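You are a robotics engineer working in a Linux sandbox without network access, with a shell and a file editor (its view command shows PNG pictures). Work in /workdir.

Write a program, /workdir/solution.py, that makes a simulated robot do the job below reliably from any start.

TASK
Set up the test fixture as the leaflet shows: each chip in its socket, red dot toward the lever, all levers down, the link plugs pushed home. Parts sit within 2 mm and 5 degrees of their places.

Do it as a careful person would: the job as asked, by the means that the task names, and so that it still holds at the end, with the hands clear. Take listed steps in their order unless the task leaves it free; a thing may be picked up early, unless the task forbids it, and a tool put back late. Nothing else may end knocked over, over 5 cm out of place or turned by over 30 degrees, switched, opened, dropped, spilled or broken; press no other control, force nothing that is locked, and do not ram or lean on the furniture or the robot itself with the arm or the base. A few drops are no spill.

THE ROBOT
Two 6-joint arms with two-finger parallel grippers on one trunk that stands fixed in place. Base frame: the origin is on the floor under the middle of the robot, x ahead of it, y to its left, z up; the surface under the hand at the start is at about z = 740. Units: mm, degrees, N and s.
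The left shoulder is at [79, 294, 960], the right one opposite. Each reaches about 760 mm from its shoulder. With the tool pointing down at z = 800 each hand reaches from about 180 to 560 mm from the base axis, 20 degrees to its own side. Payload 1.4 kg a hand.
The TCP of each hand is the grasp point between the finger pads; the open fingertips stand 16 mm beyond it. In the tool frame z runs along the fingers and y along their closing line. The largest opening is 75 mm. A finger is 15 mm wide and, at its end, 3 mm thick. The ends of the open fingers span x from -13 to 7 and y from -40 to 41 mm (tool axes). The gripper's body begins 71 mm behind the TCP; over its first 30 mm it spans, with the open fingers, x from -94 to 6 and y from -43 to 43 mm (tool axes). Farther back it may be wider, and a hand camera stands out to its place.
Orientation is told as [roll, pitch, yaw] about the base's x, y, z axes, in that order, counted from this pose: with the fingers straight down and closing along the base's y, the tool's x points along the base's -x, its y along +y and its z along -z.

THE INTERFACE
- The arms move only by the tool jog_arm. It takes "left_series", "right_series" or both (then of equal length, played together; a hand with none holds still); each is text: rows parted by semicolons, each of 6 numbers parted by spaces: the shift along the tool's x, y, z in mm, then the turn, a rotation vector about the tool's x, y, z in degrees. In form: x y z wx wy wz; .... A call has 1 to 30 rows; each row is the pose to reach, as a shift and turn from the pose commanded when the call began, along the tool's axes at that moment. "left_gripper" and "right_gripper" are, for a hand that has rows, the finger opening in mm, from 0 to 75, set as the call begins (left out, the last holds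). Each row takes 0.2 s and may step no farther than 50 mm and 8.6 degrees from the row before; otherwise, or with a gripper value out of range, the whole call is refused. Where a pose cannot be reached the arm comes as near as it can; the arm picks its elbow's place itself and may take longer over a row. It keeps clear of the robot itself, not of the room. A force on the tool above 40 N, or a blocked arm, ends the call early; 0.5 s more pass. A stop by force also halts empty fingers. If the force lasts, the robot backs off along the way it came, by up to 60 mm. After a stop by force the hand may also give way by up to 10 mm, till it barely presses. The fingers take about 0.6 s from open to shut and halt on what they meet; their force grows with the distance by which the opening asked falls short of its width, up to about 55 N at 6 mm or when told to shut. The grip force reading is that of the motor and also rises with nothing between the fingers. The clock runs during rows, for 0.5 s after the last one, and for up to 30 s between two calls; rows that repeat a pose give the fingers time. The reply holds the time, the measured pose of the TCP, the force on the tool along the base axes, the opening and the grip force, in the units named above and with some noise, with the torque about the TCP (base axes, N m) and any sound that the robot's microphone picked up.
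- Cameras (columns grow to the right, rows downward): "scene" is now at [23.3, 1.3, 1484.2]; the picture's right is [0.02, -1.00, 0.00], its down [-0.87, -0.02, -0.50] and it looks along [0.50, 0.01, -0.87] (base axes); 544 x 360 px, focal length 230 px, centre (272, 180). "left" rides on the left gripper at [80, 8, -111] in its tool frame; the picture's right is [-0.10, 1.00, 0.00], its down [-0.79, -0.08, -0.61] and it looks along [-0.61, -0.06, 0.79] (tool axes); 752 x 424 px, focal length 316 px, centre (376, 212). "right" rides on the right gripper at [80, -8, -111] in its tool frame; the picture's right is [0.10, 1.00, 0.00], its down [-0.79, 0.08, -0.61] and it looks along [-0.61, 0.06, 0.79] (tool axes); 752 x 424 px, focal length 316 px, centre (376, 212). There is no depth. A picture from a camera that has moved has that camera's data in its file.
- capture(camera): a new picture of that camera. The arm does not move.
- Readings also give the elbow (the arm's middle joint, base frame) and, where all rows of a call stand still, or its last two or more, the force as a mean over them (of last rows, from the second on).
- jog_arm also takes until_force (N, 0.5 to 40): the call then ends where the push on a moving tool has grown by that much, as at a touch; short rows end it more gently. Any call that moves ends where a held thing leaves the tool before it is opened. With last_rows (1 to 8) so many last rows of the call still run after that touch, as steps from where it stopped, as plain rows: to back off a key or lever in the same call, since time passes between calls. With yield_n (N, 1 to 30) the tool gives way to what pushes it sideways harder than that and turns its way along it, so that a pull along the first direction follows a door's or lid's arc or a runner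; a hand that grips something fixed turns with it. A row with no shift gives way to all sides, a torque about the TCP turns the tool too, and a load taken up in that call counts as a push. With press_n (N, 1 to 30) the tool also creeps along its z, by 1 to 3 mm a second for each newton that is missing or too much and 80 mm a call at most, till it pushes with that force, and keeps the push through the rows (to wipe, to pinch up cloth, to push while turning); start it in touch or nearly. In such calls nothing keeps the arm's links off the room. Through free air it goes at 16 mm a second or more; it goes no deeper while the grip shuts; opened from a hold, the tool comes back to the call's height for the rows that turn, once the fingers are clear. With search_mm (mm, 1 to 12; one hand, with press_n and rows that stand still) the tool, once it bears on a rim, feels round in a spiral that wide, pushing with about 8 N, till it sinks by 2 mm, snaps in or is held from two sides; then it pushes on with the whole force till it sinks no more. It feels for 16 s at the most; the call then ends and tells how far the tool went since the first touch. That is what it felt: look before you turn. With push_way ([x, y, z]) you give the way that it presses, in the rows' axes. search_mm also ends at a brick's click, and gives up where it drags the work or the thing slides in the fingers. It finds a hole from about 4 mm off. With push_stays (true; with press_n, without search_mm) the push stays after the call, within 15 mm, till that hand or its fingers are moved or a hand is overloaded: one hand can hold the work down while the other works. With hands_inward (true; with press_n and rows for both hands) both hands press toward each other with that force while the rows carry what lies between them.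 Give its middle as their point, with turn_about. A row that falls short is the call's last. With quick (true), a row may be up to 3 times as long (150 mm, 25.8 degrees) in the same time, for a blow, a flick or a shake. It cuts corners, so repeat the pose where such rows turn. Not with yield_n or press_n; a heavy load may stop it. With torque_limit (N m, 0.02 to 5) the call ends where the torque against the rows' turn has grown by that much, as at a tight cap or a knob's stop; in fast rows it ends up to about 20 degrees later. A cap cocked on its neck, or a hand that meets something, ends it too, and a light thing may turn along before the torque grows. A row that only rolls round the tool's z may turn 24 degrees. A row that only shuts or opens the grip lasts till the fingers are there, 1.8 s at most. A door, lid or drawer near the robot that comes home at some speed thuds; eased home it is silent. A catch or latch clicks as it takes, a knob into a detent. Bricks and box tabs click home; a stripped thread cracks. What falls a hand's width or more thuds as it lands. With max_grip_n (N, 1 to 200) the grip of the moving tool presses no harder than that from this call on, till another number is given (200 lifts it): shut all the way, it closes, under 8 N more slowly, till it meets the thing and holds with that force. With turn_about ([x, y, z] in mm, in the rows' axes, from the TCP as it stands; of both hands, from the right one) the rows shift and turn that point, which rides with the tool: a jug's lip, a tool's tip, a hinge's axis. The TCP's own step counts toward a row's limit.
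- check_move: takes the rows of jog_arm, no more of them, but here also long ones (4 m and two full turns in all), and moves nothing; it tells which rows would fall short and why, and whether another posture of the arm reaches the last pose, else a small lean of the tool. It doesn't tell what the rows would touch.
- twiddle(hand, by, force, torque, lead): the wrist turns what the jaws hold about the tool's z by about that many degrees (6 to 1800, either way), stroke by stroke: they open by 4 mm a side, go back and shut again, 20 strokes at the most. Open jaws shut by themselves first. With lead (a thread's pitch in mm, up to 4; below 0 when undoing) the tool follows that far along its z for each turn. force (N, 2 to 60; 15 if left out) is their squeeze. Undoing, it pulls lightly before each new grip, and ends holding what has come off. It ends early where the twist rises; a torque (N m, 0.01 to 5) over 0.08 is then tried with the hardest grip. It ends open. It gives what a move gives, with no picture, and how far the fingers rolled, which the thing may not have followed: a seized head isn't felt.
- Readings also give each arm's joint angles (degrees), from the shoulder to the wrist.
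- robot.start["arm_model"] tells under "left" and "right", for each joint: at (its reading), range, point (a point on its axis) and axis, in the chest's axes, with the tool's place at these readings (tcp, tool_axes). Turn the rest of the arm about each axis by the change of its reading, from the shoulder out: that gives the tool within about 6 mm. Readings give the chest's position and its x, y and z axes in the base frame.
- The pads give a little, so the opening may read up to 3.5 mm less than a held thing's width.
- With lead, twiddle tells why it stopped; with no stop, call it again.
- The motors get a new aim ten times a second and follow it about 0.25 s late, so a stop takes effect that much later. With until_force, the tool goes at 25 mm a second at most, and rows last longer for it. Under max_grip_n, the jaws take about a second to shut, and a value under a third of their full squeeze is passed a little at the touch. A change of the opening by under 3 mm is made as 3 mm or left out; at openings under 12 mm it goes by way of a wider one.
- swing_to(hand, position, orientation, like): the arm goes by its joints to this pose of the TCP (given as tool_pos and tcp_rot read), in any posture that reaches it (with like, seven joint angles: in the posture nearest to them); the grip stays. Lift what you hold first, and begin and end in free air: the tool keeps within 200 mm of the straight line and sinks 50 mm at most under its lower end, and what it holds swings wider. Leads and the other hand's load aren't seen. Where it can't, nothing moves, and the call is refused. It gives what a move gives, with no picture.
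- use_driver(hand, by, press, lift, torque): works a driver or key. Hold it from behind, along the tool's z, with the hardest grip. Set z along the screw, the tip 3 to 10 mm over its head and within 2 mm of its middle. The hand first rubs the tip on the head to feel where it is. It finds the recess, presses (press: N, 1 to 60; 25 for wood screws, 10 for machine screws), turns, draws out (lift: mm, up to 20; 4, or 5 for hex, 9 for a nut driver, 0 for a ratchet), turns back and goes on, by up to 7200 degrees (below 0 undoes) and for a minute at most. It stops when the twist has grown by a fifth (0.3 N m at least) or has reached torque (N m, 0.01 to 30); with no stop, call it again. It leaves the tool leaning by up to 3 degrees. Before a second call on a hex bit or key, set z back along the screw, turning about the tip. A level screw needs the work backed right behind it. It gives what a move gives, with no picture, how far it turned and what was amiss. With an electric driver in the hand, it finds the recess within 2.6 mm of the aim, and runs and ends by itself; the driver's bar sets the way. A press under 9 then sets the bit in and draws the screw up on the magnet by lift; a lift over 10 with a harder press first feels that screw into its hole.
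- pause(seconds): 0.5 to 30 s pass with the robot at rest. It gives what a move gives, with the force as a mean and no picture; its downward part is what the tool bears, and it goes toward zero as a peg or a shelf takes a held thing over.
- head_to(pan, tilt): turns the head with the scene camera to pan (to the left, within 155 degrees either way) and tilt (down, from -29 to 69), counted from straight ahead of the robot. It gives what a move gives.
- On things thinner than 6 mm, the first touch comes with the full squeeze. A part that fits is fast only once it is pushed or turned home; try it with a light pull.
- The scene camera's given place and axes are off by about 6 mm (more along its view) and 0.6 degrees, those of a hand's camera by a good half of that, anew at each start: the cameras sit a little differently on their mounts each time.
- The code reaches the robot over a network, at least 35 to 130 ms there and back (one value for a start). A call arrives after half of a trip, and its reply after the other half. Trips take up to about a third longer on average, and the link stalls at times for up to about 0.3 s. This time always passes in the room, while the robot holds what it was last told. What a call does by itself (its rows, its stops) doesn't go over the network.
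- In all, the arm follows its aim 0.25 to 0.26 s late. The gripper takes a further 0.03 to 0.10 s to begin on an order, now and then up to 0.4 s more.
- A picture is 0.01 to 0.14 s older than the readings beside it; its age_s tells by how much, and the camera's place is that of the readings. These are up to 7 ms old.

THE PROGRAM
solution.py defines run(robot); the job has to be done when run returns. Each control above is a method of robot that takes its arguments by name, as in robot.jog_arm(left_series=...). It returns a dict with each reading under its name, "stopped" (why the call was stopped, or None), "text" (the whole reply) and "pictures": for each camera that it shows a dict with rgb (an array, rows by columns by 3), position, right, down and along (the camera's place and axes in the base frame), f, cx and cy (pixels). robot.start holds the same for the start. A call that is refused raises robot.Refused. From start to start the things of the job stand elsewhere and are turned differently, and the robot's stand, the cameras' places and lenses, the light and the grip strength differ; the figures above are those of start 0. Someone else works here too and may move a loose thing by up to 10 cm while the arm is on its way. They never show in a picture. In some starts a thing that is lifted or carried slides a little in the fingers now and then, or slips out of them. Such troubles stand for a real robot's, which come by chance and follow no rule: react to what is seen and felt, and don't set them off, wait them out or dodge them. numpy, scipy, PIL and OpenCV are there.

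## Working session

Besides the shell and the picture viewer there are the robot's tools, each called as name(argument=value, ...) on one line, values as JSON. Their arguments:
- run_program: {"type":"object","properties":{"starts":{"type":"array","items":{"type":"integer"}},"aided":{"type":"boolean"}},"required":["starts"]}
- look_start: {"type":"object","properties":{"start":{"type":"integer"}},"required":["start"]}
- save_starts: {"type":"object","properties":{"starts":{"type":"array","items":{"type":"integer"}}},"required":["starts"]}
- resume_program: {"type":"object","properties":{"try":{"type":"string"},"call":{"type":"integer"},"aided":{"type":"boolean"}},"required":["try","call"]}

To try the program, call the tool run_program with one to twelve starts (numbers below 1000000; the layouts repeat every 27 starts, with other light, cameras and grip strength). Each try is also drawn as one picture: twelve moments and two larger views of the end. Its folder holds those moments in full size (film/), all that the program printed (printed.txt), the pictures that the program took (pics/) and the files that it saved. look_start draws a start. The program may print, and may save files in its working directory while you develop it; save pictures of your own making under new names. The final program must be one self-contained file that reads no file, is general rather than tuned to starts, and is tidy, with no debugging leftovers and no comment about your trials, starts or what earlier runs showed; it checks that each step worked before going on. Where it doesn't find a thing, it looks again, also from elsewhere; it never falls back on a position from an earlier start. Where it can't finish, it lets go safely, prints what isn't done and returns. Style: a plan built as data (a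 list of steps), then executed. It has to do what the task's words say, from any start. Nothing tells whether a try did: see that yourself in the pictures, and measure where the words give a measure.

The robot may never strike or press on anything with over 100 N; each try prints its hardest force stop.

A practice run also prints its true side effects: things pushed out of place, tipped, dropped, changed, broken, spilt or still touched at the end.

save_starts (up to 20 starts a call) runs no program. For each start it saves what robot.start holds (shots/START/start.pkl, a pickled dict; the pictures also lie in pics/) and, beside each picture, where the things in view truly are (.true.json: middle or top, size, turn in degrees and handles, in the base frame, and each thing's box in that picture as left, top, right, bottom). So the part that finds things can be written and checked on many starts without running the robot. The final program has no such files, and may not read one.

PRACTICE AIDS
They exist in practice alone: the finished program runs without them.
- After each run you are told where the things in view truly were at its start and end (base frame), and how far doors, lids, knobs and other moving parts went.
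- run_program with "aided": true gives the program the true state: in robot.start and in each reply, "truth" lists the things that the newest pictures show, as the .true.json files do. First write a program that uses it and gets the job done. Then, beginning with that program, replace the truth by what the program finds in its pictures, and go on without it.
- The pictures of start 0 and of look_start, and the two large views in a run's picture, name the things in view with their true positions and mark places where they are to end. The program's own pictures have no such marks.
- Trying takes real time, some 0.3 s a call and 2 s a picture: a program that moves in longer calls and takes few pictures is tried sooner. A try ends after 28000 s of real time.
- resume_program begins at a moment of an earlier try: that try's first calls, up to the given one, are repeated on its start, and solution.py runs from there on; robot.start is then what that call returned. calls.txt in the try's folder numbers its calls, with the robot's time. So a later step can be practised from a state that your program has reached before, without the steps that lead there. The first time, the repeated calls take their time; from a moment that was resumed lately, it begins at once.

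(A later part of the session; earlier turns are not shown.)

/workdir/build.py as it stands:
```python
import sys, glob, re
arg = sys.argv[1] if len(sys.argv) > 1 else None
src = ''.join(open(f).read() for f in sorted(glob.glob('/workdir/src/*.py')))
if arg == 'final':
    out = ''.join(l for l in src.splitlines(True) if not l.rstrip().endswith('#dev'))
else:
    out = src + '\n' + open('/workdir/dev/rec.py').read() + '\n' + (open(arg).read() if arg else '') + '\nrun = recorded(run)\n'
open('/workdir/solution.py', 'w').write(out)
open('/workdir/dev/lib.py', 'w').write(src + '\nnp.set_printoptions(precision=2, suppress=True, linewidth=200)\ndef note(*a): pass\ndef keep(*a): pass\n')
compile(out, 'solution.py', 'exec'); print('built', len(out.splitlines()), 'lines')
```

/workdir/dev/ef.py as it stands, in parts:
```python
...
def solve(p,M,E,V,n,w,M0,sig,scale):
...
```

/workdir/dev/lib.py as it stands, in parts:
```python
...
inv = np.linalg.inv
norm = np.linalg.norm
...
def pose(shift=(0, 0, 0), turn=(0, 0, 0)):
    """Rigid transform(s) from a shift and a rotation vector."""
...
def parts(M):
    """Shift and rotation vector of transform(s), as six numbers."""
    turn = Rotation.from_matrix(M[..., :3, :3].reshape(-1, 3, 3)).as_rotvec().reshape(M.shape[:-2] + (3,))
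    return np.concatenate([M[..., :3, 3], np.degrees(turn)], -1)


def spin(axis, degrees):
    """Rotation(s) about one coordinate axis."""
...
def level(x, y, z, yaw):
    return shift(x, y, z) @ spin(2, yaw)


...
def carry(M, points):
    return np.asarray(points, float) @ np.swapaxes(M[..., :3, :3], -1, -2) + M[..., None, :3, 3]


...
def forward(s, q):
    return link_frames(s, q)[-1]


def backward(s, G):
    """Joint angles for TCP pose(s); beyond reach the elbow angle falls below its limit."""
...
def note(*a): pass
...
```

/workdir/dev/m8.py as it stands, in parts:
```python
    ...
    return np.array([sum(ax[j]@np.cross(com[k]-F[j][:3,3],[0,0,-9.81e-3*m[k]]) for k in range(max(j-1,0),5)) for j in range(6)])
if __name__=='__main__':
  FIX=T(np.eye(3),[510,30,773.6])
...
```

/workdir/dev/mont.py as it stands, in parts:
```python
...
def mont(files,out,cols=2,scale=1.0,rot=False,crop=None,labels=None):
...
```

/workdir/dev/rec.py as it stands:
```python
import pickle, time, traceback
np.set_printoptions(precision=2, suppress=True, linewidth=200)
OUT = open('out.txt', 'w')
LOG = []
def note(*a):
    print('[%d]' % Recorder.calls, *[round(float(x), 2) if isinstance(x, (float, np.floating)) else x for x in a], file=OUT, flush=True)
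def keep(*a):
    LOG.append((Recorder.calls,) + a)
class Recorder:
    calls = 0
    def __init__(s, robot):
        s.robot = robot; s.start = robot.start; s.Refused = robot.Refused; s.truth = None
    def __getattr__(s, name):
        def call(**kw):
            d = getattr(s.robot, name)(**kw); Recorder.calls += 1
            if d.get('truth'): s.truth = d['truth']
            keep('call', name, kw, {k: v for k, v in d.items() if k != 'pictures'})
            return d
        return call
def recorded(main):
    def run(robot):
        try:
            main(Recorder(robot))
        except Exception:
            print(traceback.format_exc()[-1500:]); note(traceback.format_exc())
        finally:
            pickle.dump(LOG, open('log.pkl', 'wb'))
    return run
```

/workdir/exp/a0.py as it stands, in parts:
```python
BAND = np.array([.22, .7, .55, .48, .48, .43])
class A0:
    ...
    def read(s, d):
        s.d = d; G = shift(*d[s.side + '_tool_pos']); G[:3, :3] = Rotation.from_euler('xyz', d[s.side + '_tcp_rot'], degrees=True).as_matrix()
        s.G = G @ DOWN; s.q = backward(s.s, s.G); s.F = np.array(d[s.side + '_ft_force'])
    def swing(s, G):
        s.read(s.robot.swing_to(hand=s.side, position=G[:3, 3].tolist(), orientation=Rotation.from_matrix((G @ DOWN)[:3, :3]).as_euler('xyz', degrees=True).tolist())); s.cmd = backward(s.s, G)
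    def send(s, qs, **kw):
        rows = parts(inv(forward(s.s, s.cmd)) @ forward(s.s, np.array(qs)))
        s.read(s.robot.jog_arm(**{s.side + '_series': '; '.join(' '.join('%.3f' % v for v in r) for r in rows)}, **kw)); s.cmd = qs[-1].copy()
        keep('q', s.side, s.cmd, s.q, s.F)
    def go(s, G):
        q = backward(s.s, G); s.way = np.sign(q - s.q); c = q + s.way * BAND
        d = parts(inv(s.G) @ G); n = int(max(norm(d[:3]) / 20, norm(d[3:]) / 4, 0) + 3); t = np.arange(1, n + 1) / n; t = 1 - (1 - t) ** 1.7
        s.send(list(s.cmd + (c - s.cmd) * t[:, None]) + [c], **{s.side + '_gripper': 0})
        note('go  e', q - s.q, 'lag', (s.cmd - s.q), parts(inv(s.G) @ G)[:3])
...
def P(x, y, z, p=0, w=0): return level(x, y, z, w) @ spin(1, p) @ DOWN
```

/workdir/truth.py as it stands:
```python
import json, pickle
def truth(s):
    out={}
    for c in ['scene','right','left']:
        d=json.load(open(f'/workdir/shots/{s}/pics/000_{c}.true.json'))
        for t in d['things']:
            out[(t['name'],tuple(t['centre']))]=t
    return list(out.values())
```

```bash
cd /workdir && python3 -c "
import sys,pickle; sys.path.insert(0,'dev')
from lib import *
L=pickle.load(open('runs/008_start7/log.pkl','rb'))
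C={l[0]:l[4] for l in L if l[1]=='call'}; Q={l[0]:l[3:] for l in L if l[1]=='q'}
for i in list(range(46,67))+list(range(109,130,2))+list(range(138,146)):
    j=np.delete(C[i]['left_joint angles'],2); cmd,q,F=Q[i]
    print(i,j,'ik-j',(q-j).round(2),'lag',(cmd-j).round(2),F,C[i]['left_ft_torque'], C[i]['time'])
"; sed -n 1,12p runs/008_start7/calls.txt | cut -c1-200
```

```text
46 [ 31.2  46.5  69.6  47.2 100.2  28.7] ik-j [-0.04  0.02 -0.1   0.09  0.07  0.07] lag [ 0.   -0.01  0.07 -0.14  0.1   0.  ] [-0.1 -0.3  0.1] [0.03, -0.02, -0.02] 41.4
47 [ 31.2  46.4  69.7  47.1 100.2  28.7] ik-j [-0.05 -0.02  0.09 -0.09  0.02  0.03] lag [ 0.    0.09  0.31 -0.04  0.1   0.  ] [ 2.1 -1.7  0.6] [0.02, 0.02, -0.02] 42.2
48 [ 31.2  46.5  70.1  47.  100.2  28.7] ik-j [ 0.01 -0.07  0.1  -0.09  0.05  0.06] lag [ 0.   -0.01 -0.03  0.06  0.1   0.  ] [-1.6  1.6  0.5] [0.01, 0.0, 0.03] 43.0
49 [ 31.2  46.4  70.1  47.  100.2  28.7] ik-j [-0.04  0.    0.1  -0.07  0.03  0.01] lag [0.   0.09 0.03 0.06 0.1  0.  ] [ 1.2  0.  -0.2] [-0.03, 0.01, 0.01] 43.8
50 [ 31.2  46.4  70.2  47.  100.2  28.7] ik-j [-0.03  0.01 -0.04 -0.04  0.03  0.02] lag [ 0.    0.09 -0.01  0.06  0.1   0.  ] [ 2.9 -0.7 -0.1] [0.01, -0.02, 0.0] 44.6
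51 [ 31.2  46.4  70.2  47.  100.2  28.7] ik-j [-0.03  0.    0.02 -0.09  0.04  0.02] lag [0.   0.09 0.05 0.06 0.1  0.  ] [ 2.3 -0.7  0.3] [-0.03, 0.04, -0.02] 45.4
52 [ 31.1  46.5  70.6  46.9 100.2  28.7] ik-j [-0.02 -0.02 -0.04  0.03 -0.01  0.01] lag [ 0.1  -0.01 -0.29  0.16  0.1   0.  ] [-3.1  2.3 -0.5] [-0.05, -0.04, 0.03] 46.3
53 [ 31.1  46.4  70.6  46.9 100.2  28.7] ik-j [ 0.07  0.    0.04 -0.05  0.06  0.08] lag [ 0.1   0.09 -0.23  0.16  0.1   0.  ] [0.7 0.3 0. ] [0.0, -0.01, 0.02] 47.1
54 [ 31.2  46.4  70.6  46.8 100.2  28.7] ik-j [-0.03 -0.02  0.13 -0.03  0.04 -0.02] lag [ 0.    0.09 -0.17  0.26  0.1   0.  ] [ 1.9 -1.4  0.6] [0.03, 0.02, 0.0] 47.9
55 [ 31.2  46.4  70.6  46.9 100.2  28.7] ik-j [-0.03 -0.02  0.13 -0.13  0.04 -0.02] lag [ 0.    0.09 -0.11  0.16  0.1   0.  ] [ 2.1 -0.8  0.1] [-0.02, 0.0, 0.04] 48.7
56 [ 31.2  46.4  70.8  46.8 100.3  28.7] ik-j [ 0.08  0.07 -0.07  0.04  0.01  0.12] lag [ 0.    0.09 -0.25  0.26  0.    0.  ] [-0.8  2.2 -0.2] [0.0, -0.03, 0.0] 49.5
57 [ 31.2  46.4  70.8  46.8 100.2  28.7] ik-j [ 0.03  0.05 -0.07  0.04  0.09  0.06] lag [ 0.    0.09 -0.19  0.26  0.1   0.  ] [ 2.1 -0.2  1.1] [0.04, -0.03, 0.0] 50.3
58 [ 31.2  46.4  70.8  46.8 100.2  28.7] ik-j [ 0.03  0.05 -0.07  0.04  0.09  0.06] lag [ 0.    0.09 -0.13  0.26  0.1   0.  ] [ 1.7 -1.9 -0.8] [-0.05, -0.01, -0.01] 51.1
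59 [ 31.1  46.4  71.1  46.8 100.2  28.7] ik-j [-0.05  0.04  0.01 -0.02  0.02  0.04] lag [ 0.1   0.09 -0.37  0.26  0.1   0.  ] [-2.9  1.3 -0.5] [-0.05, -0.03, 0.04] 52.0
60 [ 31.2  46.4  71.1  46.8 100.2  28.7] ik-j [ 0.   -0.05  0.09 -0.09  0.08  0.07] lag [ 0.    0.09 -0.31  0.26  0.1   0.  ] [ 1.6 -0.7 -0.2] [-0.01, 0.0, -0.03] 52.8
61 [ 31.2  46.4  71.1  46.8 100.2  28.7] ik-j [ 0.   -0.05  0.09 -0.09  0.08  0.07] lag [ 0.    0.09 -0.25  0.26  0.1   0.  ] [ 1.8 -0.6  0.3] [0.01, -0.01, 0.03] 53.6
62 [ 31.2  46.4  71.1  46.8 100.2  28.7] ik-j [ 0.   -0.05  0.09 -0.09  0.08  0.07] lag [ 0.    0.09 -0.19  0.26  0.1   0.  ] [ 0.3 -1.1  0.6] [-0.02, -0.02, 0.01] 54.4
63 [ 31.2  46.4  71.1  46.8 100.2  28.7] ik-j [-0.01  0.01 -0.01  0.02 -0.   -0.02] lag [ 0.    0.09 -0.13  0.26  0.1   0.  ] [ 1.5 -1.4  0.4] [0.02, 0.02, -0.01] 55.2
64 [ 31.3  46.4  71.4  46.7 100.3  28.8] ik-j [-0.04  0.09 -0.06  0.08 -0.   -0.01] lag [-0.1   0.09 -0.37  0.36  0.   -0.1 ] [-1.3  0.9  0. ] [-0.02, -0.01, -0.02] 56.0
65 [ 31.2  46.4  71.4  46.7 100.3  28.7] ik-j [-0.04  0.02 -0.02  0.06 -0.09  0.09] lag [ 0.    0.09 -0.31  0.36  0.    0.  ] [ 1.4 -1.6  0.2] [-0.02, 0.03, -0.02] 56.9
66 [ 31.2  46.4  71.5  46.7 100.2  28.7] ik-j [-0.04  0.01 -0.11  0.04 -0.02 -0.01] lag [ 0.    0.09 -0.35  0.36  0.1   0.  ] [ 2.2 -1.2 -0.5] [0.01, -0.03, 0.0] 57.7
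109 [ 31.2  46.3  72.7  46.7 101.3  28.7] ik-j [-0.06 -0.01  0.14 -0.11 -0.01 -0.02] lag [-0.02  0.03 -0.02  0.07  0.09  0.03] [ 1.6 -1.   0.5] [-0.01, 0.0, -0.02] 92.9
111 [ 31.2  46.3  72.7  46.7 101.3  28.7] ik-j [-0.05 -0.03  0.18 -0.12 -0.01 -0.01] lag [-0.02  0.03 -0.02  0.07  0.09  0.37] [ 2.4 -1.1 -0.3] [-0.01, 0.02, -0.04] 94.5
113 [ 31.1  46.3  72.8  46.7 101.4  28.9] ik-j [ 0.03  0.    0.04 -0.06 -0.04  0.06] lag [ 0.08  0.03 -0.12  0.07 -0.01  0.29] [ 1.9 -1.  -0.1] [0.0, 0.07, -0.04] 96.1
115 [ 31.1  46.3  72.8  46.7 101.4  28.9] ik-j [ 0.03 -0.02  0.08 -0.08 -0.04  0.07] lag [ 0.08  0.03 -0.12  0.07 -0.01  0.41] [ 1.5 -0.6 -0.2] [-0.02, 0.01, -0.02] 97.7
117 [ 31.1  46.3  72.8  46.7 101.4  28.9] ik-j [ 0.02 -0.03  0.1  -0.09 -0.04  0.06] lag [ 0.08  0.03 -0.12  0.07 -0.01  0.53] [ 1.3 -1.   0.4] [0.02, 0.06, 0.01] 99.3
119 [ 31.1  46.3  72.8  46.7 101.4  28.9] ik-j [-0.01 -0.04  0.1  -0.08 -0.05  0.03] lag [ 0.08  0.03 -0.12  0.07 -0.01  0.65] [1.  0.2 0. ] [0.04, 0.02, -0.02] 101.0
121 [ 31.1  46.3  72.8  46.7 101.4  29. ] ik-j [-0.05 -0.03  0.08 -0.06 -0.03 -0.01] lag [ 0.08  0.03 -0.12  0.07 -0.01  0.67] [-0.1  0.1  0.6] [0.02, 0.01, -0.03] 102.6
123 [ 31.1  46.3  72.8  46.7 101.4  29. ] ik-j [-0.05 -0.03  0.08 -0.06 -0.03 -0.01] lag [ 0.08  0.03 -0.12  0.07 -0.01  0.79] [-0.4  0.4 -1.3] [0.0, 0.0, -0.01] 104.2
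125 [ 31.1  46.3  72.8  46.7 101.4  29.6] ik-j [ 0.02  0.06 -0.04  0.05  0.04  0.04] lag [ 0.08  0.03 -0.12  0.07 -0.01  0.31] [-2.8  1.  -1.1] [-0.04, 0.01, -0.05] 105.8
127 [ 31.1  46.3  72.8  46.7 101.4  29.6] ik-j [-0.01 -0.01  0.03 -0.01 -0.05  0.  ] lag [ 0.08  0.03 -0.12  0.07 -0.01  0.43] [ 0.5 -0.1 -0.5] [0.0, 0.03, -0.05] 107.4
129 [ 31.1  46.3  72.8  46.7 101.4  29.6] ik-j [-0.   -0.03  0.07 -0.03 -0.05  0.01] lag [ 0.08  0.03 -0.12  0.07 -0.01  0.55] [ 1.  -0.5 -0.9] [0.01, -0.02, -0.07] 109.0
138 [29.7 44.9 69.8 46.9 99.5 27.8] ik-j [ 0.01 -0.03  0.01  0.07  0.04  0.07] lag [ 0.49  1.25 -0.14 -0.12  0.51  0.65] [-0.4  0.   1.4] [-0.02, 0.07, -0.03] 137.0
139 [29.8 44.8 70.2 46.8 99.4 28.1] ik-j [ 0.04 -0.03  0.06 -0.06 -0.06  0.01] lag [ 0.45  0.96 -0.42  0.14  0.22  0.39] [-0.1  1.2 -0.1] [-0.01, -0.01, -0.06] 139.4
140 [29.7 44.8 69.8 46.6 99.5 28. ] ik-j [-0.05  0.03 -0.06 -0.    0.01 -0.07] lag [ 0.38  1.23 -0.4   0.13  0.41  0.46] [0.9 0.  0.6] [0.01, 0.02, -0.02] 141.8
141 [29.8 44.9 69.7 47.  99.8 27.9] ik-j [ 0.01 -0.04 -0.   -0.07  0.09  0.04] lag [ 0.32  1.23 -0.43 -0.    0.31  0.59] [-0.1 -0.1  1.1] [0.01, 0.02, -0.04] 144.2
142 [29.5 45.  69.6 47.2 99.5 27.5] ik-j [ 0.03  0.05  0.08  0.01 -0.07 -0.03] lag [ 0.41  1.12  0.05 -0.07  0.3   0.75] [-1.2  1.   1. ] [-0.02, 0.0, -0.05] 146.6
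143 [29.5 45.  70.8 46.4 99.1 27.7] ik-j [ 0.04 -0.1   0.15 -0.15 -0.01  0.  ] lag [ 0.55  0.88 -1.05  0.59  0.44  0.61] [ 2.5 -0.6  1.1] [0.0, 0.05, -0.04] 149.0
144 [29.7 45.1 70.  46.8 99.6 28. ] ik-j [-0.05 -0.01 -0.01  0.02 -0.02  0.05] lag [ 0.55  1.01 -0.53  0.15  0.36  0.64] [-1.4  1.8  0.3] [-0.02, 0.02, -0.02] 151.4
145 [29.9 45.1 70.2 46.6 99.7 27.8] ik-j [ 0.    0.02 -0.13  0.07  0.02  0.01] lag [ 0.35  0.93 -0.62  0.3   0.38  0.3 ] [-4.4  2.6  0.3] [-0.07, -0.01, 0.01] 153.8
1 0.9 s swing_to
2 2.2 s swing_to
3 6.2 s jog_arm
4 7.2 s jog_arm
5 8.0 s jog_arm
6 8.8 s jog_arm
7 9.6 s jog_arm
8 10.4 s jog_arm
9 11.2 s jog_arm
10 12.1 s jog_arm
11 12.9 s jog_arm
12 13.7 s jog_arm
```

```bash
cd /workdir && python3 -c "
import sys,pickle; sys.path.insert(0,'dev')
from lib import *
L=pickle.load(open('runs/009_start7/log.pkl','rb'))
C={l[0]:l[4] for l in L if l[1]=='call'}
def jac(q):
    G=forward(-1,q); D=forward(-1,q+np.eye(6)*1e-3); return np.c_[(D[:,:3,3]-G[:3,3])*1e-3,np.radians(parts(D@inv(G))[:,3:])]/np.radians(1e-3)
for i in list(range(3,24))+list(range(106,125)):
    j=np.delete(C[i]['left_joint angles'],2); w=np.r_[C[i]['left_ft_force'],C[i]['left_ft_torque']]
    print(i,j,C[i]['left_tool_pos'],'tau',-jac(j)@w)
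"
```

```text
3 [26.7 35.5 80.6 46.1 98.8 25.3] [469.8, 100.9, 879.6] tau [-0.06 -0.48 -1.1  -0.86  0.05  0.1 ]
4 [26.8 35.5 80.6 46.1 98.8 25.3] [469.8, 100.9, 879.7] tau [ 0.28 -0.7  -1.5  -1.13 -0.12  0.2 ]
5 [26.8 35.5 80.6 46.1 98.8 25.3] [469.9, 100.8, 879.7] tau [ 0.36 -0.45 -1.34 -1.09 -0.11  0.15]
6 [26.8 35.5 80.6 46.1 98.8 25.3] [469.9, 100.7, 879.7] tau [ 0.31 -0.4  -1.34 -1.1  -0.09  0.11]
7 [26.8 35.5 80.5 46.1 98.8 25.3] [469.9, 100.7, 879.7] tau [ 0.73 -0.59 -1.19 -0.84 -0.21  0.13]
8 [26.8 35.5 80.5 46.1 98.8 25.3] [470.0, 100.6, 879.7] tau [ 0.01 -0.7  -1.46 -1.05  0.02  0.17]
9 [26.8 35.5 80.5 46.1 98.8 25.3] [470.0, 100.5, 879.8] tau [ 0.11 -0.27 -0.91 -0.78 -0.05  0.13]
10 [26.4 35.4 81.2 45.2 98.7 25. ] [471.9, 103.2, 877.4] tau [ 0.02  0.22  0.26  0.13  0.01 -0.03]
11 [26.4 35.4 81.3 45.1 98.8 25.1] [471.9, 103.2, 877.2] tau [-0.04  0.29  0.45  0.24 -0.01 -0.02]
12 [26.4 35.4 81.3 45.1 98.8 25.1] [471.9, 103.3, 877.2] tau [-0.29  0.53  0.98  0.63  0.14 -0.08]
13 [26.4 35.4 81.3 45.1 98.8 25.1] [471.9, 103.4, 877.2] tau [-0.23  0.12  0.46  0.37  0.09 -0.08]
14 [26.2 35.4 81.3 45.2 98.7 24.9] [472.4, 104.9, 877.2] tau [-0.38  0.48  0.53  0.26  0.13 -0.05]
15 [26.2 35.4 81.3 45.1 98.8 24.9] [472.4, 104.9, 877.2] tau [-0.45  0.35  0.53  0.31  0.16 -0.09]
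16 [26.2 35.4 81.3 45.1 98.8 24.9] [472.4, 105.0, 877.1] tau [ 0.27  0.31  0.61  0.39 -0.11 -0.04]
17 [26.2 35.4 81.3 45.1 98.8 24.9] [472.4, 105.0, 877.1] tau [-0.25  0.34  0.79  0.56  0.1  -0.07]
18 [26.2 35.4 81.3 45.1 98.8 24.9] [472.4, 105.1, 877.1] tau [ 0.21  0.03  0.65  0.6  -0.05 -0.09]
19 [26.2 35.4 81.3 45.1 98.8 24.9] [472.4, 105.1, 877.1] tau [-0.28  0.39  0.7   0.45  0.07 -0.07]
20 [26.2 35.4 81.3 45.1 98.8 24.9] [472.4, 105.2, 877.1] tau [-0.7   0.09  0.55  0.46  0.27 -0.11]
21 [26.1 35.4 81.4 45.1 98.8 24.8] [472.4, 105.6, 876.7] tau [-0.57  0.08  0.49  0.41  0.23 -0.13]
22 [26.1 35.4 81.4 45.1 98.8 24.8] [472.4, 105.6, 876.6] tau [-0.4   0.69  1.11  0.68  0.14 -0.06]
23 [26.1 35.4 81.4 45.1 98.8 24.8] [472.4, 105.7, 876.6] tau [-0.56  0.43  0.83  0.55  0.21 -0.1 ]
106 [27.2 37.  80.4 45.3 99.3 22.6] [471.2, 100.3, 869.3] tau [-0.2  -0.77 -0.57 -0.13  0.09 -0.04]
107 [27.3 37.  80.4 45.3 99.3 22.4] [471.0, 100.0, 869.4] tau [ 0.49 -0.22 -0.04  0.08 -0.18 -0.  ]
108 [27.3 37.  80.4 45.3 99.4 22.4] [471.0, 99.8, 869.5] tau [-0.15 -0.67 -0.58 -0.2   0.1  -0.07]
109 [27.3 37.  80.4 45.3 99.4 22.4] [471.0, 99.7, 869.8] tau [-0.06 -0.83 -0.76 -0.29  0.07 -0.  ]
110 [27.3 37.  80.3 45.3 99.4 22.4] [471.0, 99.6, 869.9] tau [ 0.29 -0.57 -0.57 -0.22 -0.07  0.05]
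111 [27.3 37.  80.3 45.3 99.4 22.4] [471.1, 99.6, 870.0] tau [ 0.22 -0.71 -0.4   0.   -0.03  0.02]
112 [27.3 37.  80.3 45.3 99.4 22.4] [471.1, 99.5, 870.0] tau [-0.1  -0.56 -0.59 -0.26  0.07 -0.02]
113 [27.3 36.9 80.3 45.3 99.3 21.9] [471.1, 99.7, 870.2] tau [ 0.2  -0.55 -0.21  0.07 -0.02 -0.  ]
114 [27.3 37.  80.3 45.3 99.3 21.9] [471.1, 99.7, 870.2] tau [ 0.05 -0.07 -0.11 -0.07 -0.   -0.  ]
115 [27.3 36.9 80.3 45.3 99.3 21.9] [471.1, 99.6, 870.3] tau [ 0.48 -0.27  0.18  0.32 -0.13  0.01]
116 [27.3 37.  80.3 45.3 99.3 21.9] [471.2, 99.6, 870.3] tau [ 0.06 -0.5  -0.38 -0.1  -0.04 -0.  ]
117 [27.3 36.9 80.3 45.3 99.3 21.9] [471.1, 99.5, 870.3] tau [ 0.71 -0.16 -0.21 -0.14 -0.23  0.04]
118 [27.3 37.  79.8 45.7 99.3 21.3] [472.1, 99.7, 872.6] tau [-0.16 -0.42 -0.7  -0.45  0.11 -0.04]
119 [27.3 36.9 79.8 45.7 99.3 21.3] [472.1, 99.4, 872.9] tau [ 0.27 -0.31 -0.36 -0.14 -0.11  0.05]
120 [27.4 37.  79.6 45.8 99.3 21.2] [472.2, 99.2, 872.9] tau [-0.   -0.74 -1.08 -0.65  0.04 -0.02]
121 [27.4 37.  79.6 45.8 99.3 21.2] [472.3, 99.2, 873.0] tau [ 0.2  -0.69 -0.88 -0.45 -0.05 -0.01]
122 [27.4 37.  79.6 45.8 99.3 21.2] [472.3, 99.1, 873.0] tau [ 0.34 -0.72 -0.76 -0.32 -0.12  0.02]
123 [27.4 37.  79.6 45.8 99.3 21.2] [472.3, 99.1, 873.1] tau [ 0.12 -0.33 -0.47 -0.26 -0.05  0.02]
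124 [27.4 36.9 79.6 45.8 99.3 20.8] [472.3, 99.1, 873.4] tau [-0.   -0.03  0.52  0.54  0.01 -0.07]
```

```bash
cd /workdir && python3 -c "
import sys,pickle; sys.path.insert(0,'dev')
from lib import *
L=pickle.load(open('runs/009_start7/log.pkl','rb'))
c=None; A=0
for l in L:
    if l[1]=='q': c=forward(-1,l[3])
    elif l[1]=='call' and c is not None:
        r=np.array(l[3]['left_series'].split(';')[-1].split(),float); c=c@pose(r[:3],r[3:]); d=l[4]
        if norm(r)>1 or l[0] in (40,72,104,136): print(l[0],r,'lag',backward(-1,c)-np.delete(d['left_joint angles'],2),c[:3,3]-d['left_tool_pos'])
"
```

```text
10 [0. 8. 0. 0. 0. 0.] lag [-0.22 -0.17  0.29 -0.38  0.39  0.02] [1.35 2.39 0.36]
40 [0.  0.2 0.  0.  0.  0. ] lag [-0.22 -0.7   0.31 -0.38  0.16 -0.05] [2.01 1.39 4.17]
41 [ -0. -14.  -0.  -0.  -0.  -0.] lag [ 0.3   0.7  -0.24  0.22  0.48  0.5 ] [-1.01 -1.41 -3.95]
42 [8. 0. 0. 0. 0. 0.] lag [ 0.36 -0.54  0.89 -0.59  0.62  0.64] [-1.4  -0.85  0.64]
72 [0.2 0.  0.  0.  0.  0. ] lag [ 0.3  -0.72  0.15 -0.22  0.43  0.27] [ 0.68 -1.58  4.94]
73 [-14.  -0.  -0.  -0.  -0.  -0.] lag [-0.2   1.1  -0.84  0.62  0.28 -0.4 ] [ 0.99  2.29 -4.65]
74 [0. 0. 8. 0. 0. 0.] lag [-0.36  0.77 -0.47 -0.34  0.12 -0.46] [ 3.79  1.82 -3.15]
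104 [0.  0.  0.2 0.  0.  0. ] lag [-0.19  0.71 -0.29 -0.38  0.09 -0.38] [ 2.3   1.24 -3.87]
105 [ -0.  -0. -14.  -0.  -0.  -0.] lag [ 0.   -0.9  -0.54  0.72  0.18 -0.1 ] [ 1.09 -0.11  8.95]
106 [0. 0. 0. 0. 0. 4.] lag [ 0.26 -0.57 -0.87  0.48  0.19 -0.35] [ 2.09 -2.71  8.45]
136 [0.  0.  0.  0.  0.  0.1] lag [ 0.23 -0.25 -0.42  0.15  0.17 -0.29] [ 0.69 -1.71  3.85]
137 [-0. -0. -0. -0. -0. -7.] lag [-0.2  -0.8   0.46 -0.28 -0.02  0.4 ] [0.39 0.99 3.85]
138 [ 0. 20.  0.  0.  0.  0.] lag [-0.33 -0.91  0.5  -0.46 -0.36 -0.33] [1.68 1.49 5.18]
139 [ -0. -20.  -0.  -0.  -0.  -0.] lag [ 0.3   0.9  -0.74  0.42  0.28  0.3 ] [-0.31 -2.01 -3.45]
140 [ 0. 20.  0.  0.  0.  0.] lag [-0.23 -1.21  0.9  -0.66 -0.16 -0.33] [0.68 1.49 5.28]
141 [ -0. -20.  -0.  -0.  -0.  -0.] lag [ 0.4   0.8  -0.34  0.12  0.28  0.4 ] [-0.71 -2.31 -4.45]
142 [ 0. 20.  0.  0.  0.  0.] lag [-0.23 -1.11  0.7  -0.66 -0.16 -0.23] [0.98 1.09 5.08]
143 [ -0. -20.  -0.  -0.  -0.  -0.] lag [ 0.3   0.8  -0.54  0.42  0.28  0.3 ] [-0.41 -1.31 -3.95]
144 [ 0. 20.  0.  0.  0.  0.] lag [-0.13 -1.11  0.6  -0.66 -0.16 -0.23] [1.38 0.49 5.48]
145 [ -0. -20.  -0.  -0.  -0.  -0.] lag [ 0.3   0.9  -0.54  0.32  0.28  0.3 ] [-0.41 -1.61 -4.25]
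146 [ 0. 20.  0.  0.  0.  0.] lag [-0.33 -1.11  1.   -0.76 -0.26 -0.33] [0.38 1.99 4.08]
147 [ -0. -20.  -0.  -0.  -0.  -0.] lag [ 0.2   0.7  -0.14  0.02  0.28  0.3 ] [-1.01 -1.01 -4.65]
148 [ 0. 20.  0.  0.  0.  0.] lag [-0.33 -1.21  1.   -0.86 -0.16 -0.33] [1.08 1.59 5.18]
149 [ -0. -20.  -0.  -0.  -0.  -0.] lag [ 0.2   0.8  -0.44  0.12  0.28  0.3 ] [-0.01 -1.61 -3.85]
150 [ 0. 20.  0.  0.  0.  0.] lag [-0.23 -1.31  1.   -0.86 -0.16 -0.33] [0.98 1.49 5.18]
151 [ -0. -20.  -0.  -0.  -0.  -0.] lag [ 0.3   0.7  -0.34  0.12  0.28  0.4 ] [-0.51 -1.91 -3.45]
152 [ 0. 20.  0.  0.  0.  0.] lag [-0.23 -1.21  0.7  -0.56 -0.16 -0.23] [1.28 1.49 6.38]
153 [ -0. -20.  -0.  -0.  -0.  -0.] lag [ 0.3   0.9  -0.74  0.42  0.28  0.3 ] [-0.01 -2.01 -3.65]
154 [20.  0.  0.  0.  0.  0.] lag [ 0.46 -0.86  0.45 -0.61  0.44  0.51] [ 0.76 -2.91  5.04]
155 [-20.  -0.  -0.  -0.  -0.  -0.] lag [-0.1   0.7  -0.54  0.32  0.08  0.  ] [ 0.49  0.69 -3.15]
156 [20.  0.  0.  0.  0.  0.] lag [ 0.36 -1.16  0.75 -0.81  0.34  0.41] [ 0.16 -2.71  5.44]
157 [-20.  -0.  -0.  -0.  -0.  -0.] lag [-0.4   0.8  -0.44  0.32 -0.02 -0.2 ] [ 1.19  2.79 -4.25]
158 [20.  0.  0.  0.  0.  0.] lag [ 0.46 -1.46  0.85 -0.71  0.34  0.41] [-0.54 -2.81  6.74]
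159 [-20.  -0.  -0.  -0.  -0.  -0.] lag [-0.4   0.9  -0.34  0.32 -0.02 -0.2 ] [ 0.49  3.09 -5.05]
160 [20.  0.  0.  0.  0.  0.] lag [ 0.36 -1.36  0.85 -0.81  0.24  0.31] [ 0.06 -1.91  6.64]
161 [-20.  -0.  -0.  -0.  -0.  -0.] lag [-0.4   0.7  -0.44  0.32 -0.02 -0.3 ] [ 1.49  2.99 -2.85]
162 [20.  0.  0.  0.  0.  0.] lag [ 0.36 -1.36  1.15 -0.81  0.24  0.31] [-1.54 -1.81  5.14]
163 [-20.  -0.  -0.  -0.  -0.  -0.] lag [-0.3   0.8  -0.34  0.32 -0.02 -0.2 ] [ 0.39  2.29 -4.45]
164 [20.  0.  0.  0.  0.  0.] lag [ 0.46 -1.16  0.55 -0.61  0.24  0.41] [ 0.06 -3.41  5.94]
165 [-20.  -0.  -0.  -0.  -0.  -0.] lag [-0.4   1.   -0.84  0.62 -0.02 -0.3 ] [ 1.89  2.69 -3.95]
166 [20.  0.  0.  0.  0.  0.] lag [ 0.26 -1.26  0.55 -0.61  0.24  0.21] [ 1.06 -2.51  7.14]
167 [-20.  -0.  -0.  -0.  -0.  -0.] lag [-0.5   0.9  -0.44  0.42 -0.12 -0.3 ] [ 1.19  3.59 -4.75]
168 [20.  0.  0.  0.  0.  0.] lag [ 0.36 -1.26  0.45 -0.51  0.24  0.31] [ 1.06 -3.11  7.74]
169 [-20.  -0.  -0.  -0.  -0.  -0.] lag [-0.4   0.7  -0.54  0.52 -0.12 -0.3 ] [ 1.09  2.89 -2.95]
```

```bash
cd /workdir && python3 - <<'E'
s=open('exp/a0.py').read()
s=s.replace("s.q = backward(s.s, s.G); s.F","""j = np.delete(d[s.side + '_joint angles'], 2); H = forward(s.s, j); J = (forward(s.s, j + np.eye(6) * .01)[:, :3, 3] - H[:3, 3]).T / .01
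        s.q = j + np.linalg.solve(J.T @ J + np.eye(6), J.T @ (s.G[:3, 3] - H[:3, 3])); s.F""")
open('exp/a0.py','w').write(s)
E
cp exp/a0.py exp/e2.py && cat >> exp/e2.py <<'E'
def run(robot):
    rng = np.random.default_rng(1)
    a = A0(robot, 'left'); b = A0(robot, 'right'); b.swing(P(300, -400, 980)); a.swing(P(330, 250, 950))
    G = P(490, 60, 850, -20); a.go(G); q0 = backward(a.s, G); I = np.eye(6)
    tog = lambda L, amp=.7: [c + I[5] * amp * (-1) ** (len(L) - i) for i, c in enumerate(L)]
    sg = np.array([1, 1, 1, -1, 1, 1.])
    for n in (12, 4, 1):
        o = []
        for k in range(7):
            q = q0 + rng.normal(size=6) * .2; s = q - 1.8 * sg
            a.send([(a.cmd + s) / 2] + tog([s, s, s] + [s + (q - s) * i / n for i in range(1, n + 1)] + [q] * 4)); o.append((q - a.q) * sg)
        note('B', n, np.mean(o, 0), 'sd', np.std(o, 0))
    for j in range(5):
      for sn in (1, -1):
        a.send(tog([a.q] * 6)); c = a.cmd + I[j] * BAND * .3 * sn + I[5] * .7; s0 = a.q.copy(); o = []
        for k in range(14):
            c = c + I[j] * .07 * sn; a.send(tog([c] * 4)); o.append((c[j] - s0[j], a.q[j] - s0[j]))
        note('A', j, np.array(o)[0, 0], np.array(o)[:, 1], 'others', a.q - s0)
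    for pat, amp in (((1, -1), 2), ((1, 1, -1, -1), 1.6)):
        o = []
        for k in range(7):
            q = q0 + rng.normal(size=6) * .2
            a.send(tog([q + sg * BAND * amp * max(1 - i / 24, 0) * pat[i % len(pat)] * (i > 0) for i in range(29)])); o.append((q - a.q) * sg)
        note('C', pat, amp, np.mean(o, 0), 'sd', np.std(o, 0))
E
python3 build.py exp/e2.py
```

```text
built 214 lines
```

run_program(starts=[7])

```text
start 7: the program ran to its end; ended at 383 s after 188 calls; force stops 0; side effects: none; picture: runs/010_start7/film.png
truly, at the start (base frame, mm): white chip middle [456.0, 289.0, 755.0], turned -103.0 degrees; purple chip middle [388.0, 354.0, 755.0], turned 77.0 degrees; grey chip middle [445.0, 242.0, 755.0], turned -103.0 degrees; purple chip middle [367.0, 260.0, 755.0], turned -103.0 degrees; white chip middle [378.0, 307.0, 755.0], turned 77.0 degrees; grey chip middle [466.0, 336.0, 755.0], turned -103.0 degrees; red link plug middle [444.0, -223.0, 746.0], turned 70.0 degrees; yellow link plug middle [584.0, -414.0, 746.0], turned -146.0 degrees; blue link plug middle [715.0, -236.0, 746.0], turned 71.0 degrees; white link plug middle [646.0, -276.0, 746.0], turned 147.0 degrees; plug holder middle [490.0, -300.0, 751.0], turned -90.0 degrees; chip rest middle [417.0, 298.0, 748.0], turned -103.0 degrees; socket six lever middle [454.0, -131.0, 801.0], turned to 0.0 degrees (shut 90.0, open 0.0); socket five lever middle [454.0, -81.0, 801.0], turned to 0.0 degrees (shut 90.0, open 0.0)
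truly, at the end (base frame, mm): white chip middle [456.0, 289.0, 755.0], turned -103.0 degrees; purple chip middle [388.0, 354.0, 755.0], turned 77.0 degrees; grey chip middle [445.0, 242.0, 755.0], turned -103.0 degrees; purple chip middle [367.0, 260.0, 755.0], turned -103.0 degrees; white chip middle [378.0, 307.0, 755.0], turned 77.0 degrees; red link plug middle [444.0, -223.0, 746.0], turned 70.0 degrees; yellow link plug middle [584.0, -414.0, 746.0], turned -146.0 degrees; blue link plug middle [715.0, -236.0, 746.0], turned 71.0 degrees; white link plug middle [646.0, -276.0, 746.0], turned 147.0 degrees; socket two lever middle [454.0, 69.0, 801.0], turned to 0.0 degrees (shut 90.0, open 0.0); socket three lever middle [454.0, 19.0, 801.0], turned to 0.0 degrees (shut 90.0, open 0.0); socket one lever middle [454.0, 119.0, 801.0], turned to 0.0 degrees (shut 90.0, open 0.0); socket four lever middle [454.0, -31.0, 801.0], turned to 0.0 degrees (shut 90.0, open 0.0); socket five lever middle [454.0, -81.0, 801.0], turned to 0.0 degrees (shut 90.0, open 0.0); socket six lever middle [454.0, -131.0, 801.0], turned to 0.0 degrees (shut 90.0, open 0.0); chip rest middle [417.0, 298.0, 748.0], turned -103.0 degrees
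truly, parts that move: socket six lever turns from 90 (shut) to 0 (open) degrees: 0 at the start, 0 to 0 on the way, 0 at the end; socket five lever turns from 90 (shut) to 0 (open) degrees: 0 at the start, 0 to 0 on the way, 0 at the end; socket four lever turns from 90 (shut) to 0 (open) degrees: 0 at the start, 0 to 0 on the way, 0 at the end; socket one lever turns from 90 (shut) to 0 (open) degrees: 0 at the start, 0 to 0 on the way, 0 at the end; socket two lever turns from 90 (shut) to 0 (open) degrees: 0 at the start, 0 to 0 on the way, 0 at the end; socket three lever turns from 90 (shut) to 0 (open) degrees: 0 at the start, 0 to 0 on the way, 0 at the end
```

```bash
cd /workdir && cat runs/010_start7/out.txt
```

```text
[3] go  e [-0.01  0.09  0.1  -0.36 -0.14 -0.15] lag [ 0.21  0.79 -0.45 -0.84  0.34  0.28] [-0.22 -0.61  1.14]
[10] B 12 [0.25 0.65 0.12 0.14 0.22 0.28] sd [0.07 0.08 0.18 0.15 0.08 0.11]
[17] B 4 [0.22 0.7  0.13 0.11 0.22 0.27] sd [0.07 0.07 0.16 0.14 0.07 0.08]
[24] B 1 [0.25 0.56 0.07 0.02 0.21 0.31] sd [0.06 0.17 0.29 0.18 0.1  0.12]
[39] A 0 0.23 [0.08 0.17 0.31 0.25 0.33 0.49 0.49 0.53 0.57 0.58 0.68 0.77 0.85 0.94] others [ 0.94  0.01  0.1  -0.    0.02 -0.2 ]
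[54] A 0 -0.08 [-0.1  -0.12 -0.15 -0.16 -0.24 -0.29 -0.33 -0.43 -0.42 -0.47 -0.5  -0.52 -0.74 -0.81] others [-0.81 -0.02 -0.14  0.07  0.    0.09]
[69] A 1 0.26 [-0.01  0.01  0.09  0.07  0.04  0.03  0.1   0.1   0.1   0.36  0.36  0.37  0.43  0.46] others [-0.11  0.46 -0.07  0.15  0.   -0.2 ]
[84] A 1 -0.23 [ 0.03 -0.07 -0.05 -0.02 -0.03 -0.08 -0.07 -0.13 -0.15 -0.19 -0.2  -0.22 -0.2  -0.25] others [ 0.13 -0.25  0.02  0.24  0.09 -0.  ]
[99] A 2 0.15 [0.21 0.21 0.17 0.3  0.3  0.32 0.32 0.71 0.68 0.68 0.7  0.7  1.1  1.1 ] others [-0.05  0.03  1.1   0.08  0.12 -0.2 ]
[114] A 2 -0.23 [ 0.01  0.    0.01  0.   -0.01 -0.06 -0.1  -0.26 -0.27 -0.4  -0.4  -0.41 -0.62 -0.67] others [ 0.09 -0.01 -0.67 -0.06  0.    0.2 ]
[129] A 3 0.11 [0.01 0.02 0.19 0.2  0.2  0.58 0.57 0.61 0.61 0.59 0.53 0.55 0.72 0.87] others [ 0.04  0.08  0.16  0.87 -0.01  0.11]
[144] A 3 -0.05 [-0.2  -0.14 -0.13 -0.21 -0.2  -0.25 -0.46 -0.52 -0.51 -0.43 -0.61 -0.64 -0.73 -0.62] others [-0.04  0.07 -0.38 -0.62 -0.09 -0.2 ]
[159] A 4 0.23 [0.09 0.21 0.2  0.2  0.38 0.42 0.41 0.6  0.69 0.61 0.81 0.91 0.91 1.  ] others [ 0.01  0.03 -0.12  0.07  1.   -0.1 ]
[174] A 4 -0.12 [-0.18 -0.2  -0.3  -0.4  -0.49 -0.49 -0.7  -0.72 -0.8  -0.9  -0.89 -0.9  -0.9  -0.91] others [ 0.04 -0.06 -0.03  0.1  -0.91  0.2 ]
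[181] C (1, -1) 2 [ 0.03 -0.13  0.07  0.16  0.02  0.35] sd [0.08 0.16 0.19 0.17 0.04 0.08]
[188] C (1, 1, -1, -1) 1.6 [ 0.04 -0.08  0.03  0.11  0.03  0.42] sd [0.06 0.13 0.22 0.13 0.04 0.13]
```

```bash
cd /workdir
cp exp/a0.py exp/e4.py && cat >> exp/e4.py <<'E'
BAND = np.array([.2, .65, .2, .2, .2, .3])
I6 = np.eye(6)
tog = lambda L, amp=.7: [c + I6[5] * amp * (-1) ** (len(L) - i) for i, c in enumerate(L)]
def go(s, G):
    q = backward(s.s, G); s.way = np.sign(q - s.q); c = q + s.way * BAND; c[5] = q[5] + .35
    d = parts(inv(s.G) @ G); n = int(max(norm(d[:3]) / 20, norm(d[3:]) / 4, 0) + 2); t = np.arange(1, n + 1) / n; t = 1 - (1 - t) ** 1.7
    s.send(tog(list(s.cmd + (c - s.cmd) * t[:, None]) + [c] * 3)); s.c = c
def settle(s, G, mode, n=6):
    o = []; q = backward(s.s, G)
    for i in range(n + 1):
        E = parts(inv(s.G) @ G); o.append(norm(E[:3]))
        if o[-1] < .4 or i == n: break
        if mode == 0: e = q - s.q
        else:
            J = parts(inv(forward(s.s, s.q)) @ forward(s.s, s.q + I6 * .01)).T / .01; W = np.array([1, 1, 1, .5, .5, .5]); best = None
            for m in range(32):
                on = np.array([m >> k & 1 for k in range(5)] + [1], bool); e = np.zeros(6)
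                e[on] = np.linalg.lstsq(J[:, on] * W[:, None], E * W, rcond=None)[0]
                cost = norm((J @ e - E) * W) ** 2 + (on * np.array([.3, .4, .8, .5, .15, 0]) ** 2).sum() + .5 * (e ** 2).sum()
                if best is None or cost < best[0]: best = (cost, e)
            e = best[1]
        on = abs(e) > [.03, .03, .05, .05, .05, .1]; same = np.sign(e) == s.way
        c = np.where(on, np.where(same, s.c + e, s.q + e + np.sign(e) * BAND * .8), s.c); s.way = np.where(on, np.sign(e), s.way); c[5] = s.c[5] + e[5] * .7
        s.send(tog([c] * 4)); s.c = c
    note(mode, np.array(o), E)
def run(robot):
    rng = np.random.default_rng(1)
    a = A0(robot, 'left'); b = A0(robot, 'right'); b.swing(P(300, -400, 980)); a.swing(P(330, 250, 950))
    for k in range(14):
        x, y = rng.uniform(400, 490), rng.uniform(30, 200)
        go(a, P(x, y, 860, -20)); G = P(x, y, 845, -20); go(a, G); settle(a, G, k % 2); G = P(x + .7, y - 1, 841, -20); go(a, G); settle(a, G, k % 2)
E
python3 build.py exp/e4.py
```

```text
built 221 lines
```

run_program(starts=[7])

```text
start 7: the program ran to its end; ended at 287 s after 192 calls; force stops 0; side effects: none; picture: runs/011_start7/film.png
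truly, at the start (base frame, mm): white chip middle [456.0, 289.0, 755.0], turned -103.0 degrees; purple chip middle [388.0, 354.0, 755.0], turned 77.0 degrees; grey chip middle [445.0, 242.0, 755.0], turned -103.0 degrees; purple chip middle [367.0, 260.0, 755.0], turned -103.0 degrees; white chip middle [378.0, 307.0, 755.0], turned 77.0 degrees; grey chip middle [466.0, 336.0, 755.0], turned -103.0 degrees; red link plug middle [444.0, -223.0, 746.0], turned 70.0 degrees; yellow link plug middle [584.0, -414.0, 746.0], turned -146.0 degrees; blue link plug middle [715.0, -236.0, 746.0], turned 71.0 degrees; white link plug middle [646.0, -276.0, 746.0], turned 147.0 degrees; plug holder middle [490.0, -300.0, 751.0], turned -90.0 degrees; chip rest middle [417.0, 298.0, 748.0], turned -103.0 degrees; socket six lever middle [454.0, -131.0, 801.0], turned to 0.0 degrees (shut 90.0, open 0.0); socket five lever middle [454.0, -81.0, 801.0], turned to 0.0 degrees (shut 90.0, open 0.0)
truly, at the end (base frame, mm): white chip middle [456.0, 289.0, 755.0], turned -103.0 degrees; purple chip middle [388.0, 354.0, 755.0], turned 77.0 degrees; grey chip middle [445.0, 242.0, 755.0], turned -103.0 degrees; purple chip middle [367.0, 260.0, 755.0], turned -103.0 degrees; white chip middle [378.0, 307.0, 755.0], turned 77.0 degrees; grey chip middle [466.0, 336.0, 755.0], turned -103.0 degrees; red link plug middle [444.0, -223.0, 746.0], turned 70.0 degrees; yellow link plug middle [584.0, -414.0, 746.0], turned -146.0 degrees; blue link plug middle [715.0, -236.0, 746.0], turned 71.0 degrees; white link plug middle [646.0, -276.0, 746.0], turned 147.0 degrees; socket two lever middle [454.0, 69.0, 801.0], turned to 0.0 degrees (shut 90.0, open 0.0); socket one lever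 middle [454.0, 119.0, 801.0], turned to 0.0 degrees (shut 90.0, open 0.0); socket three lever middle [454.0, 19.0, 801.0], turned to 0.0 degrees (shut 90.0, open 0.0); socket four lever middle [454.0, -31.0, 801.0], turned to 0.0 degrees (shut 90.0, open 0.0); socket five lever middle [454.0, -81.0, 801.0], turned to 0.0 degrees (shut 90.0, open 0.0); socket six lever middle [454.0, -131.0, 801.0], turned to 0.0 degrees (shut 90.0, open 0.0)
truly, parts that move: socket six lever turns from 90 (shut) to 0 (open) degrees: 0 at the start, 0 to 0 on the way, 0 at the end; socket five lever turns from 90 (shut) to 0 (open) degrees: 0 at the start, 0 to 0 on the way, 0 at the end; socket four lever turns from 90 (shut) to 0 (open) degrees: 0 at the start, 0 to 0 on the way, 0 at the end; socket one lever turns from 90 (shut) to 0 (open) degrees: 0 at the start, 0 to 0 on the way, 0 at the end; socket two lever turns from 90 (shut) to 0 (open) degrees: 0 at the start, 0 to 0 on the way, 0 at the end; socket three lever turns from 90 (shut) to 0 (open) degrees: 0 at the start, 0 to 0 on the way, 0 at the end
```

```bash
cd /workdir && cat $(ls -d runs/* | tail -1)/out.txt
```

```text
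[10] 0 [1.81 1.16 2.34 2.49 0.99 2.12 0.66] [ 0.15  0.28  0.59 -0.13 -0.   -0.09]
[14] 0 [2.11 1.22 1.88 0.22] [-0.13  0.08 -0.17  0.    0.    0.  ]
[20] 1 [1.45 0.99 1.24 0.87 0.39] [-0.14 -0.33 -0.16 -0.2   0.1   0.28]
[27] 1 [0.9  0.67 0.82 1.33 0.5  0.97 1.54] [ 0.9  -1.23 -0.24  0.43  0.2  -0.19]
[35] 0 [0.81 0.85 0.81 1.97 1.21 0.49 1.78] [-1.45 -1.04 -0.01  0.17 -0.3   0.19]
[42] 0 [0.64 1.95 0.58 1.39 0.9  0.81 0.82] [-0.24  0.66  0.41  0.    0.    0.28]
[50] 1 [1.49 2.1  1.53 1.02 0.99 1.12 0.71] [-0.07 -0.24  0.66  0.07  0.    0.19]
[55] 1 [1.96 1.21 1.14 0.66 0.38] [-0.34 -0.14 -0.09 -0.1  -0.3   0.28]
[63] 0 [1.7  1.88 1.27 1.81 0.69 1.72 0.83] [-0.33  0.08  0.76  0.07 -0.1   0.19]
[70] 0 [1.51 2.28 1.99 2.66 0.53 1.76 1.26] [-1.1  -0.61  0.08  0.03 -0.3  -0.19]
[75] 1 [0.58 0.82 0.47 0.37] [-0.27 -0.22 -0.11 -0.1  -0.1   0.28]
[78] 1 [1.22 1.46 0.32] [-0.18 -0.22 -0.15 -0.27 -0.2   0.09]
[86] 0 [1.09 1.2  1.81 0.68 1.33 0.61 1.21] [ 0.88  0.83 -0.01 -0.1   0.3  -0.28]
[93] 0 [1.96 1.05 0.74 0.92 1.35 1.18 1.03] [ 0.43  0.93 -0.05 -0.23 -0.   -0.09]
[101] 1 [1.26 0.79 1.02 1.73 1.1  0.98 0.92] [ 0.13  0.1   0.91 -0.17  0.1   0.09]
[108] 1 [1.35 0.83 0.58 0.41 0.61 0.88 0.64] [ 0.19  0.39  0.47  0.06  0.1  -0.38]
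[116] 0 [1.04 1.09 1.15 1.04 0.81 0.79 1.17] [ 1.02 -0.57  0.05 -0.07  0.1   0.09]
[123] 0 [0.77 1.49 1.05 1.15 0.47 1.38 1.67] [-1.36 -0.97 -0.05  0.   -0.4   0.  ]
[131] 1 [1.87 0.85 1.69 1.25 0.68 1.09 0.55] [ 0.02 -0.51 -0.22  0.1  -0.1   0.56]
[137] 1 [1.66 0.58 0.99 0.43 0.68 0.31] [-0.11  0.09 -0.28 -0.26 -0.2   0.38]
[145] 0 [0.96 0.42 2.35 0.81 0.72 1.   1.04] [-0.25  0.97  0.3   0.03  0.    0.09]
[152] 0 [1.1  3.57 3.1  0.87 1.29 0.98 0.75] [-0.09 -0.73  0.14  0.07 -0.1   0.19]
[160] 1 [0.88 0.57 0.75 0.74 0.8  0.46 0.58] [-0.11  0.42 -0.39 -0.2  -0.1   0.  ]
[164] 1 [0.6  0.79 0.48 0.4 ] [ 0.13 -0.37 -0.05  0.23  0.1   0.09]
[172] 0 [1.45 1.62 2.83 0.84 0.52 0.47 0.69] [ 0.17  0.61 -0.27 -0.07  0.1   0.09]
[178] 0 [1.2  1.38 0.84 1.38 1.37 0.25] [-0.23  0.01  0.09  0.03  0.    0.09]
[185] 1 [1.69 1.95 1.81 1.88 1.1  0.2 ] [-0.07 -0.13  0.13  0.07  0.    0.47]
[192] 1 [0.43 1.4  0.73 0.6  0.51 0.4  0.49] [-0.02  0.37 -0.31  0.1   0.1  -0.28]
```

```bash
cd /workdir && cat > dev/layout.py <<'E'
import sys; sys.path.insert(0,'/workdir/dev'); sys.path.insert(0,'/workdir')
from lib import *
from truth import truth
NUM='one two three four five six'.split()
def fixture_of(s):
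    L=[t for t in truth(s) if 'lever' in t['name']]
    if not L: return None
    ax=np.array(L[0]['axis']); yaw=np.degrees(np.arctan2(ax[0],-ax[1])); R=spin(2,yaw)[:3,:3]
    c=np.mean([np.array(t['pivot'])-R@[-56,138.5-50*NUM.index(t['name'].split()[1]),7.5] for t in L],0)
    return level(c[0],c[1],773.6,yaw)
if __name__=='__main__':
    from mont import mont
    ims=[]; k=.3
    for s in range(27):
        im=np.full((270,440,3),255,np.uint8); px=lambda P:np.c_[220-P[:,1]*k,275-P[:,0]*k].astype(np.int32)
        def box(M,a,b,col,fill=False,off=0):
            P=px(carry(M,[(-a,-b+off,0),(a,-b+off,0),(a,b+off,0),(-a,b+off,0)])); cv2.fillPoly(im,[P],col) if fill else cv2.polylines(im,[P],True,col,1)
        for y in (300,-300): cv2.circle(im,tuple(px(np.array([[60,y]]))[0].tolist()),int(560*k),(220,220,220),1)
        F=fixture_of(s)
        if F is not None: box(F,84,160,(0,140,0))
        for t in truth(s):
            if 'size' not in t: continue
            M=level(*t['centre'],t['yaw']); a,b,c=np.array(t['size'])/2
            if 'link' in t['name']:
                col={'red':(0,0,255),'yellow':(0,200,230),'blue':(255,0,0),'white':(120,120,120)}[t['name'].split()[0]]
                box(M,15,13,col,True,-8); box(M,9.5,8,col,False,13)
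            elif 'chip rest'==t['name']: box(M,a,b,(0,0,0))
            elif 'holder' in t['name']: box(M,b,a,(150,100,150)); 
            elif 'chip' not in t['name']: box(M,a,b,(200,200,0)); print(s,t['name'],t['centre'],t['yaw'],None if F is None else (inv(F)@M)[:2,3])
        ims.append(im)
    mont(ims,'v/a.png',4)
E
python3 dev/layout.py
```

```text
25 leaflet [689.0, 461.0, 873.0] -57.0 [303.21 -91.15]
```

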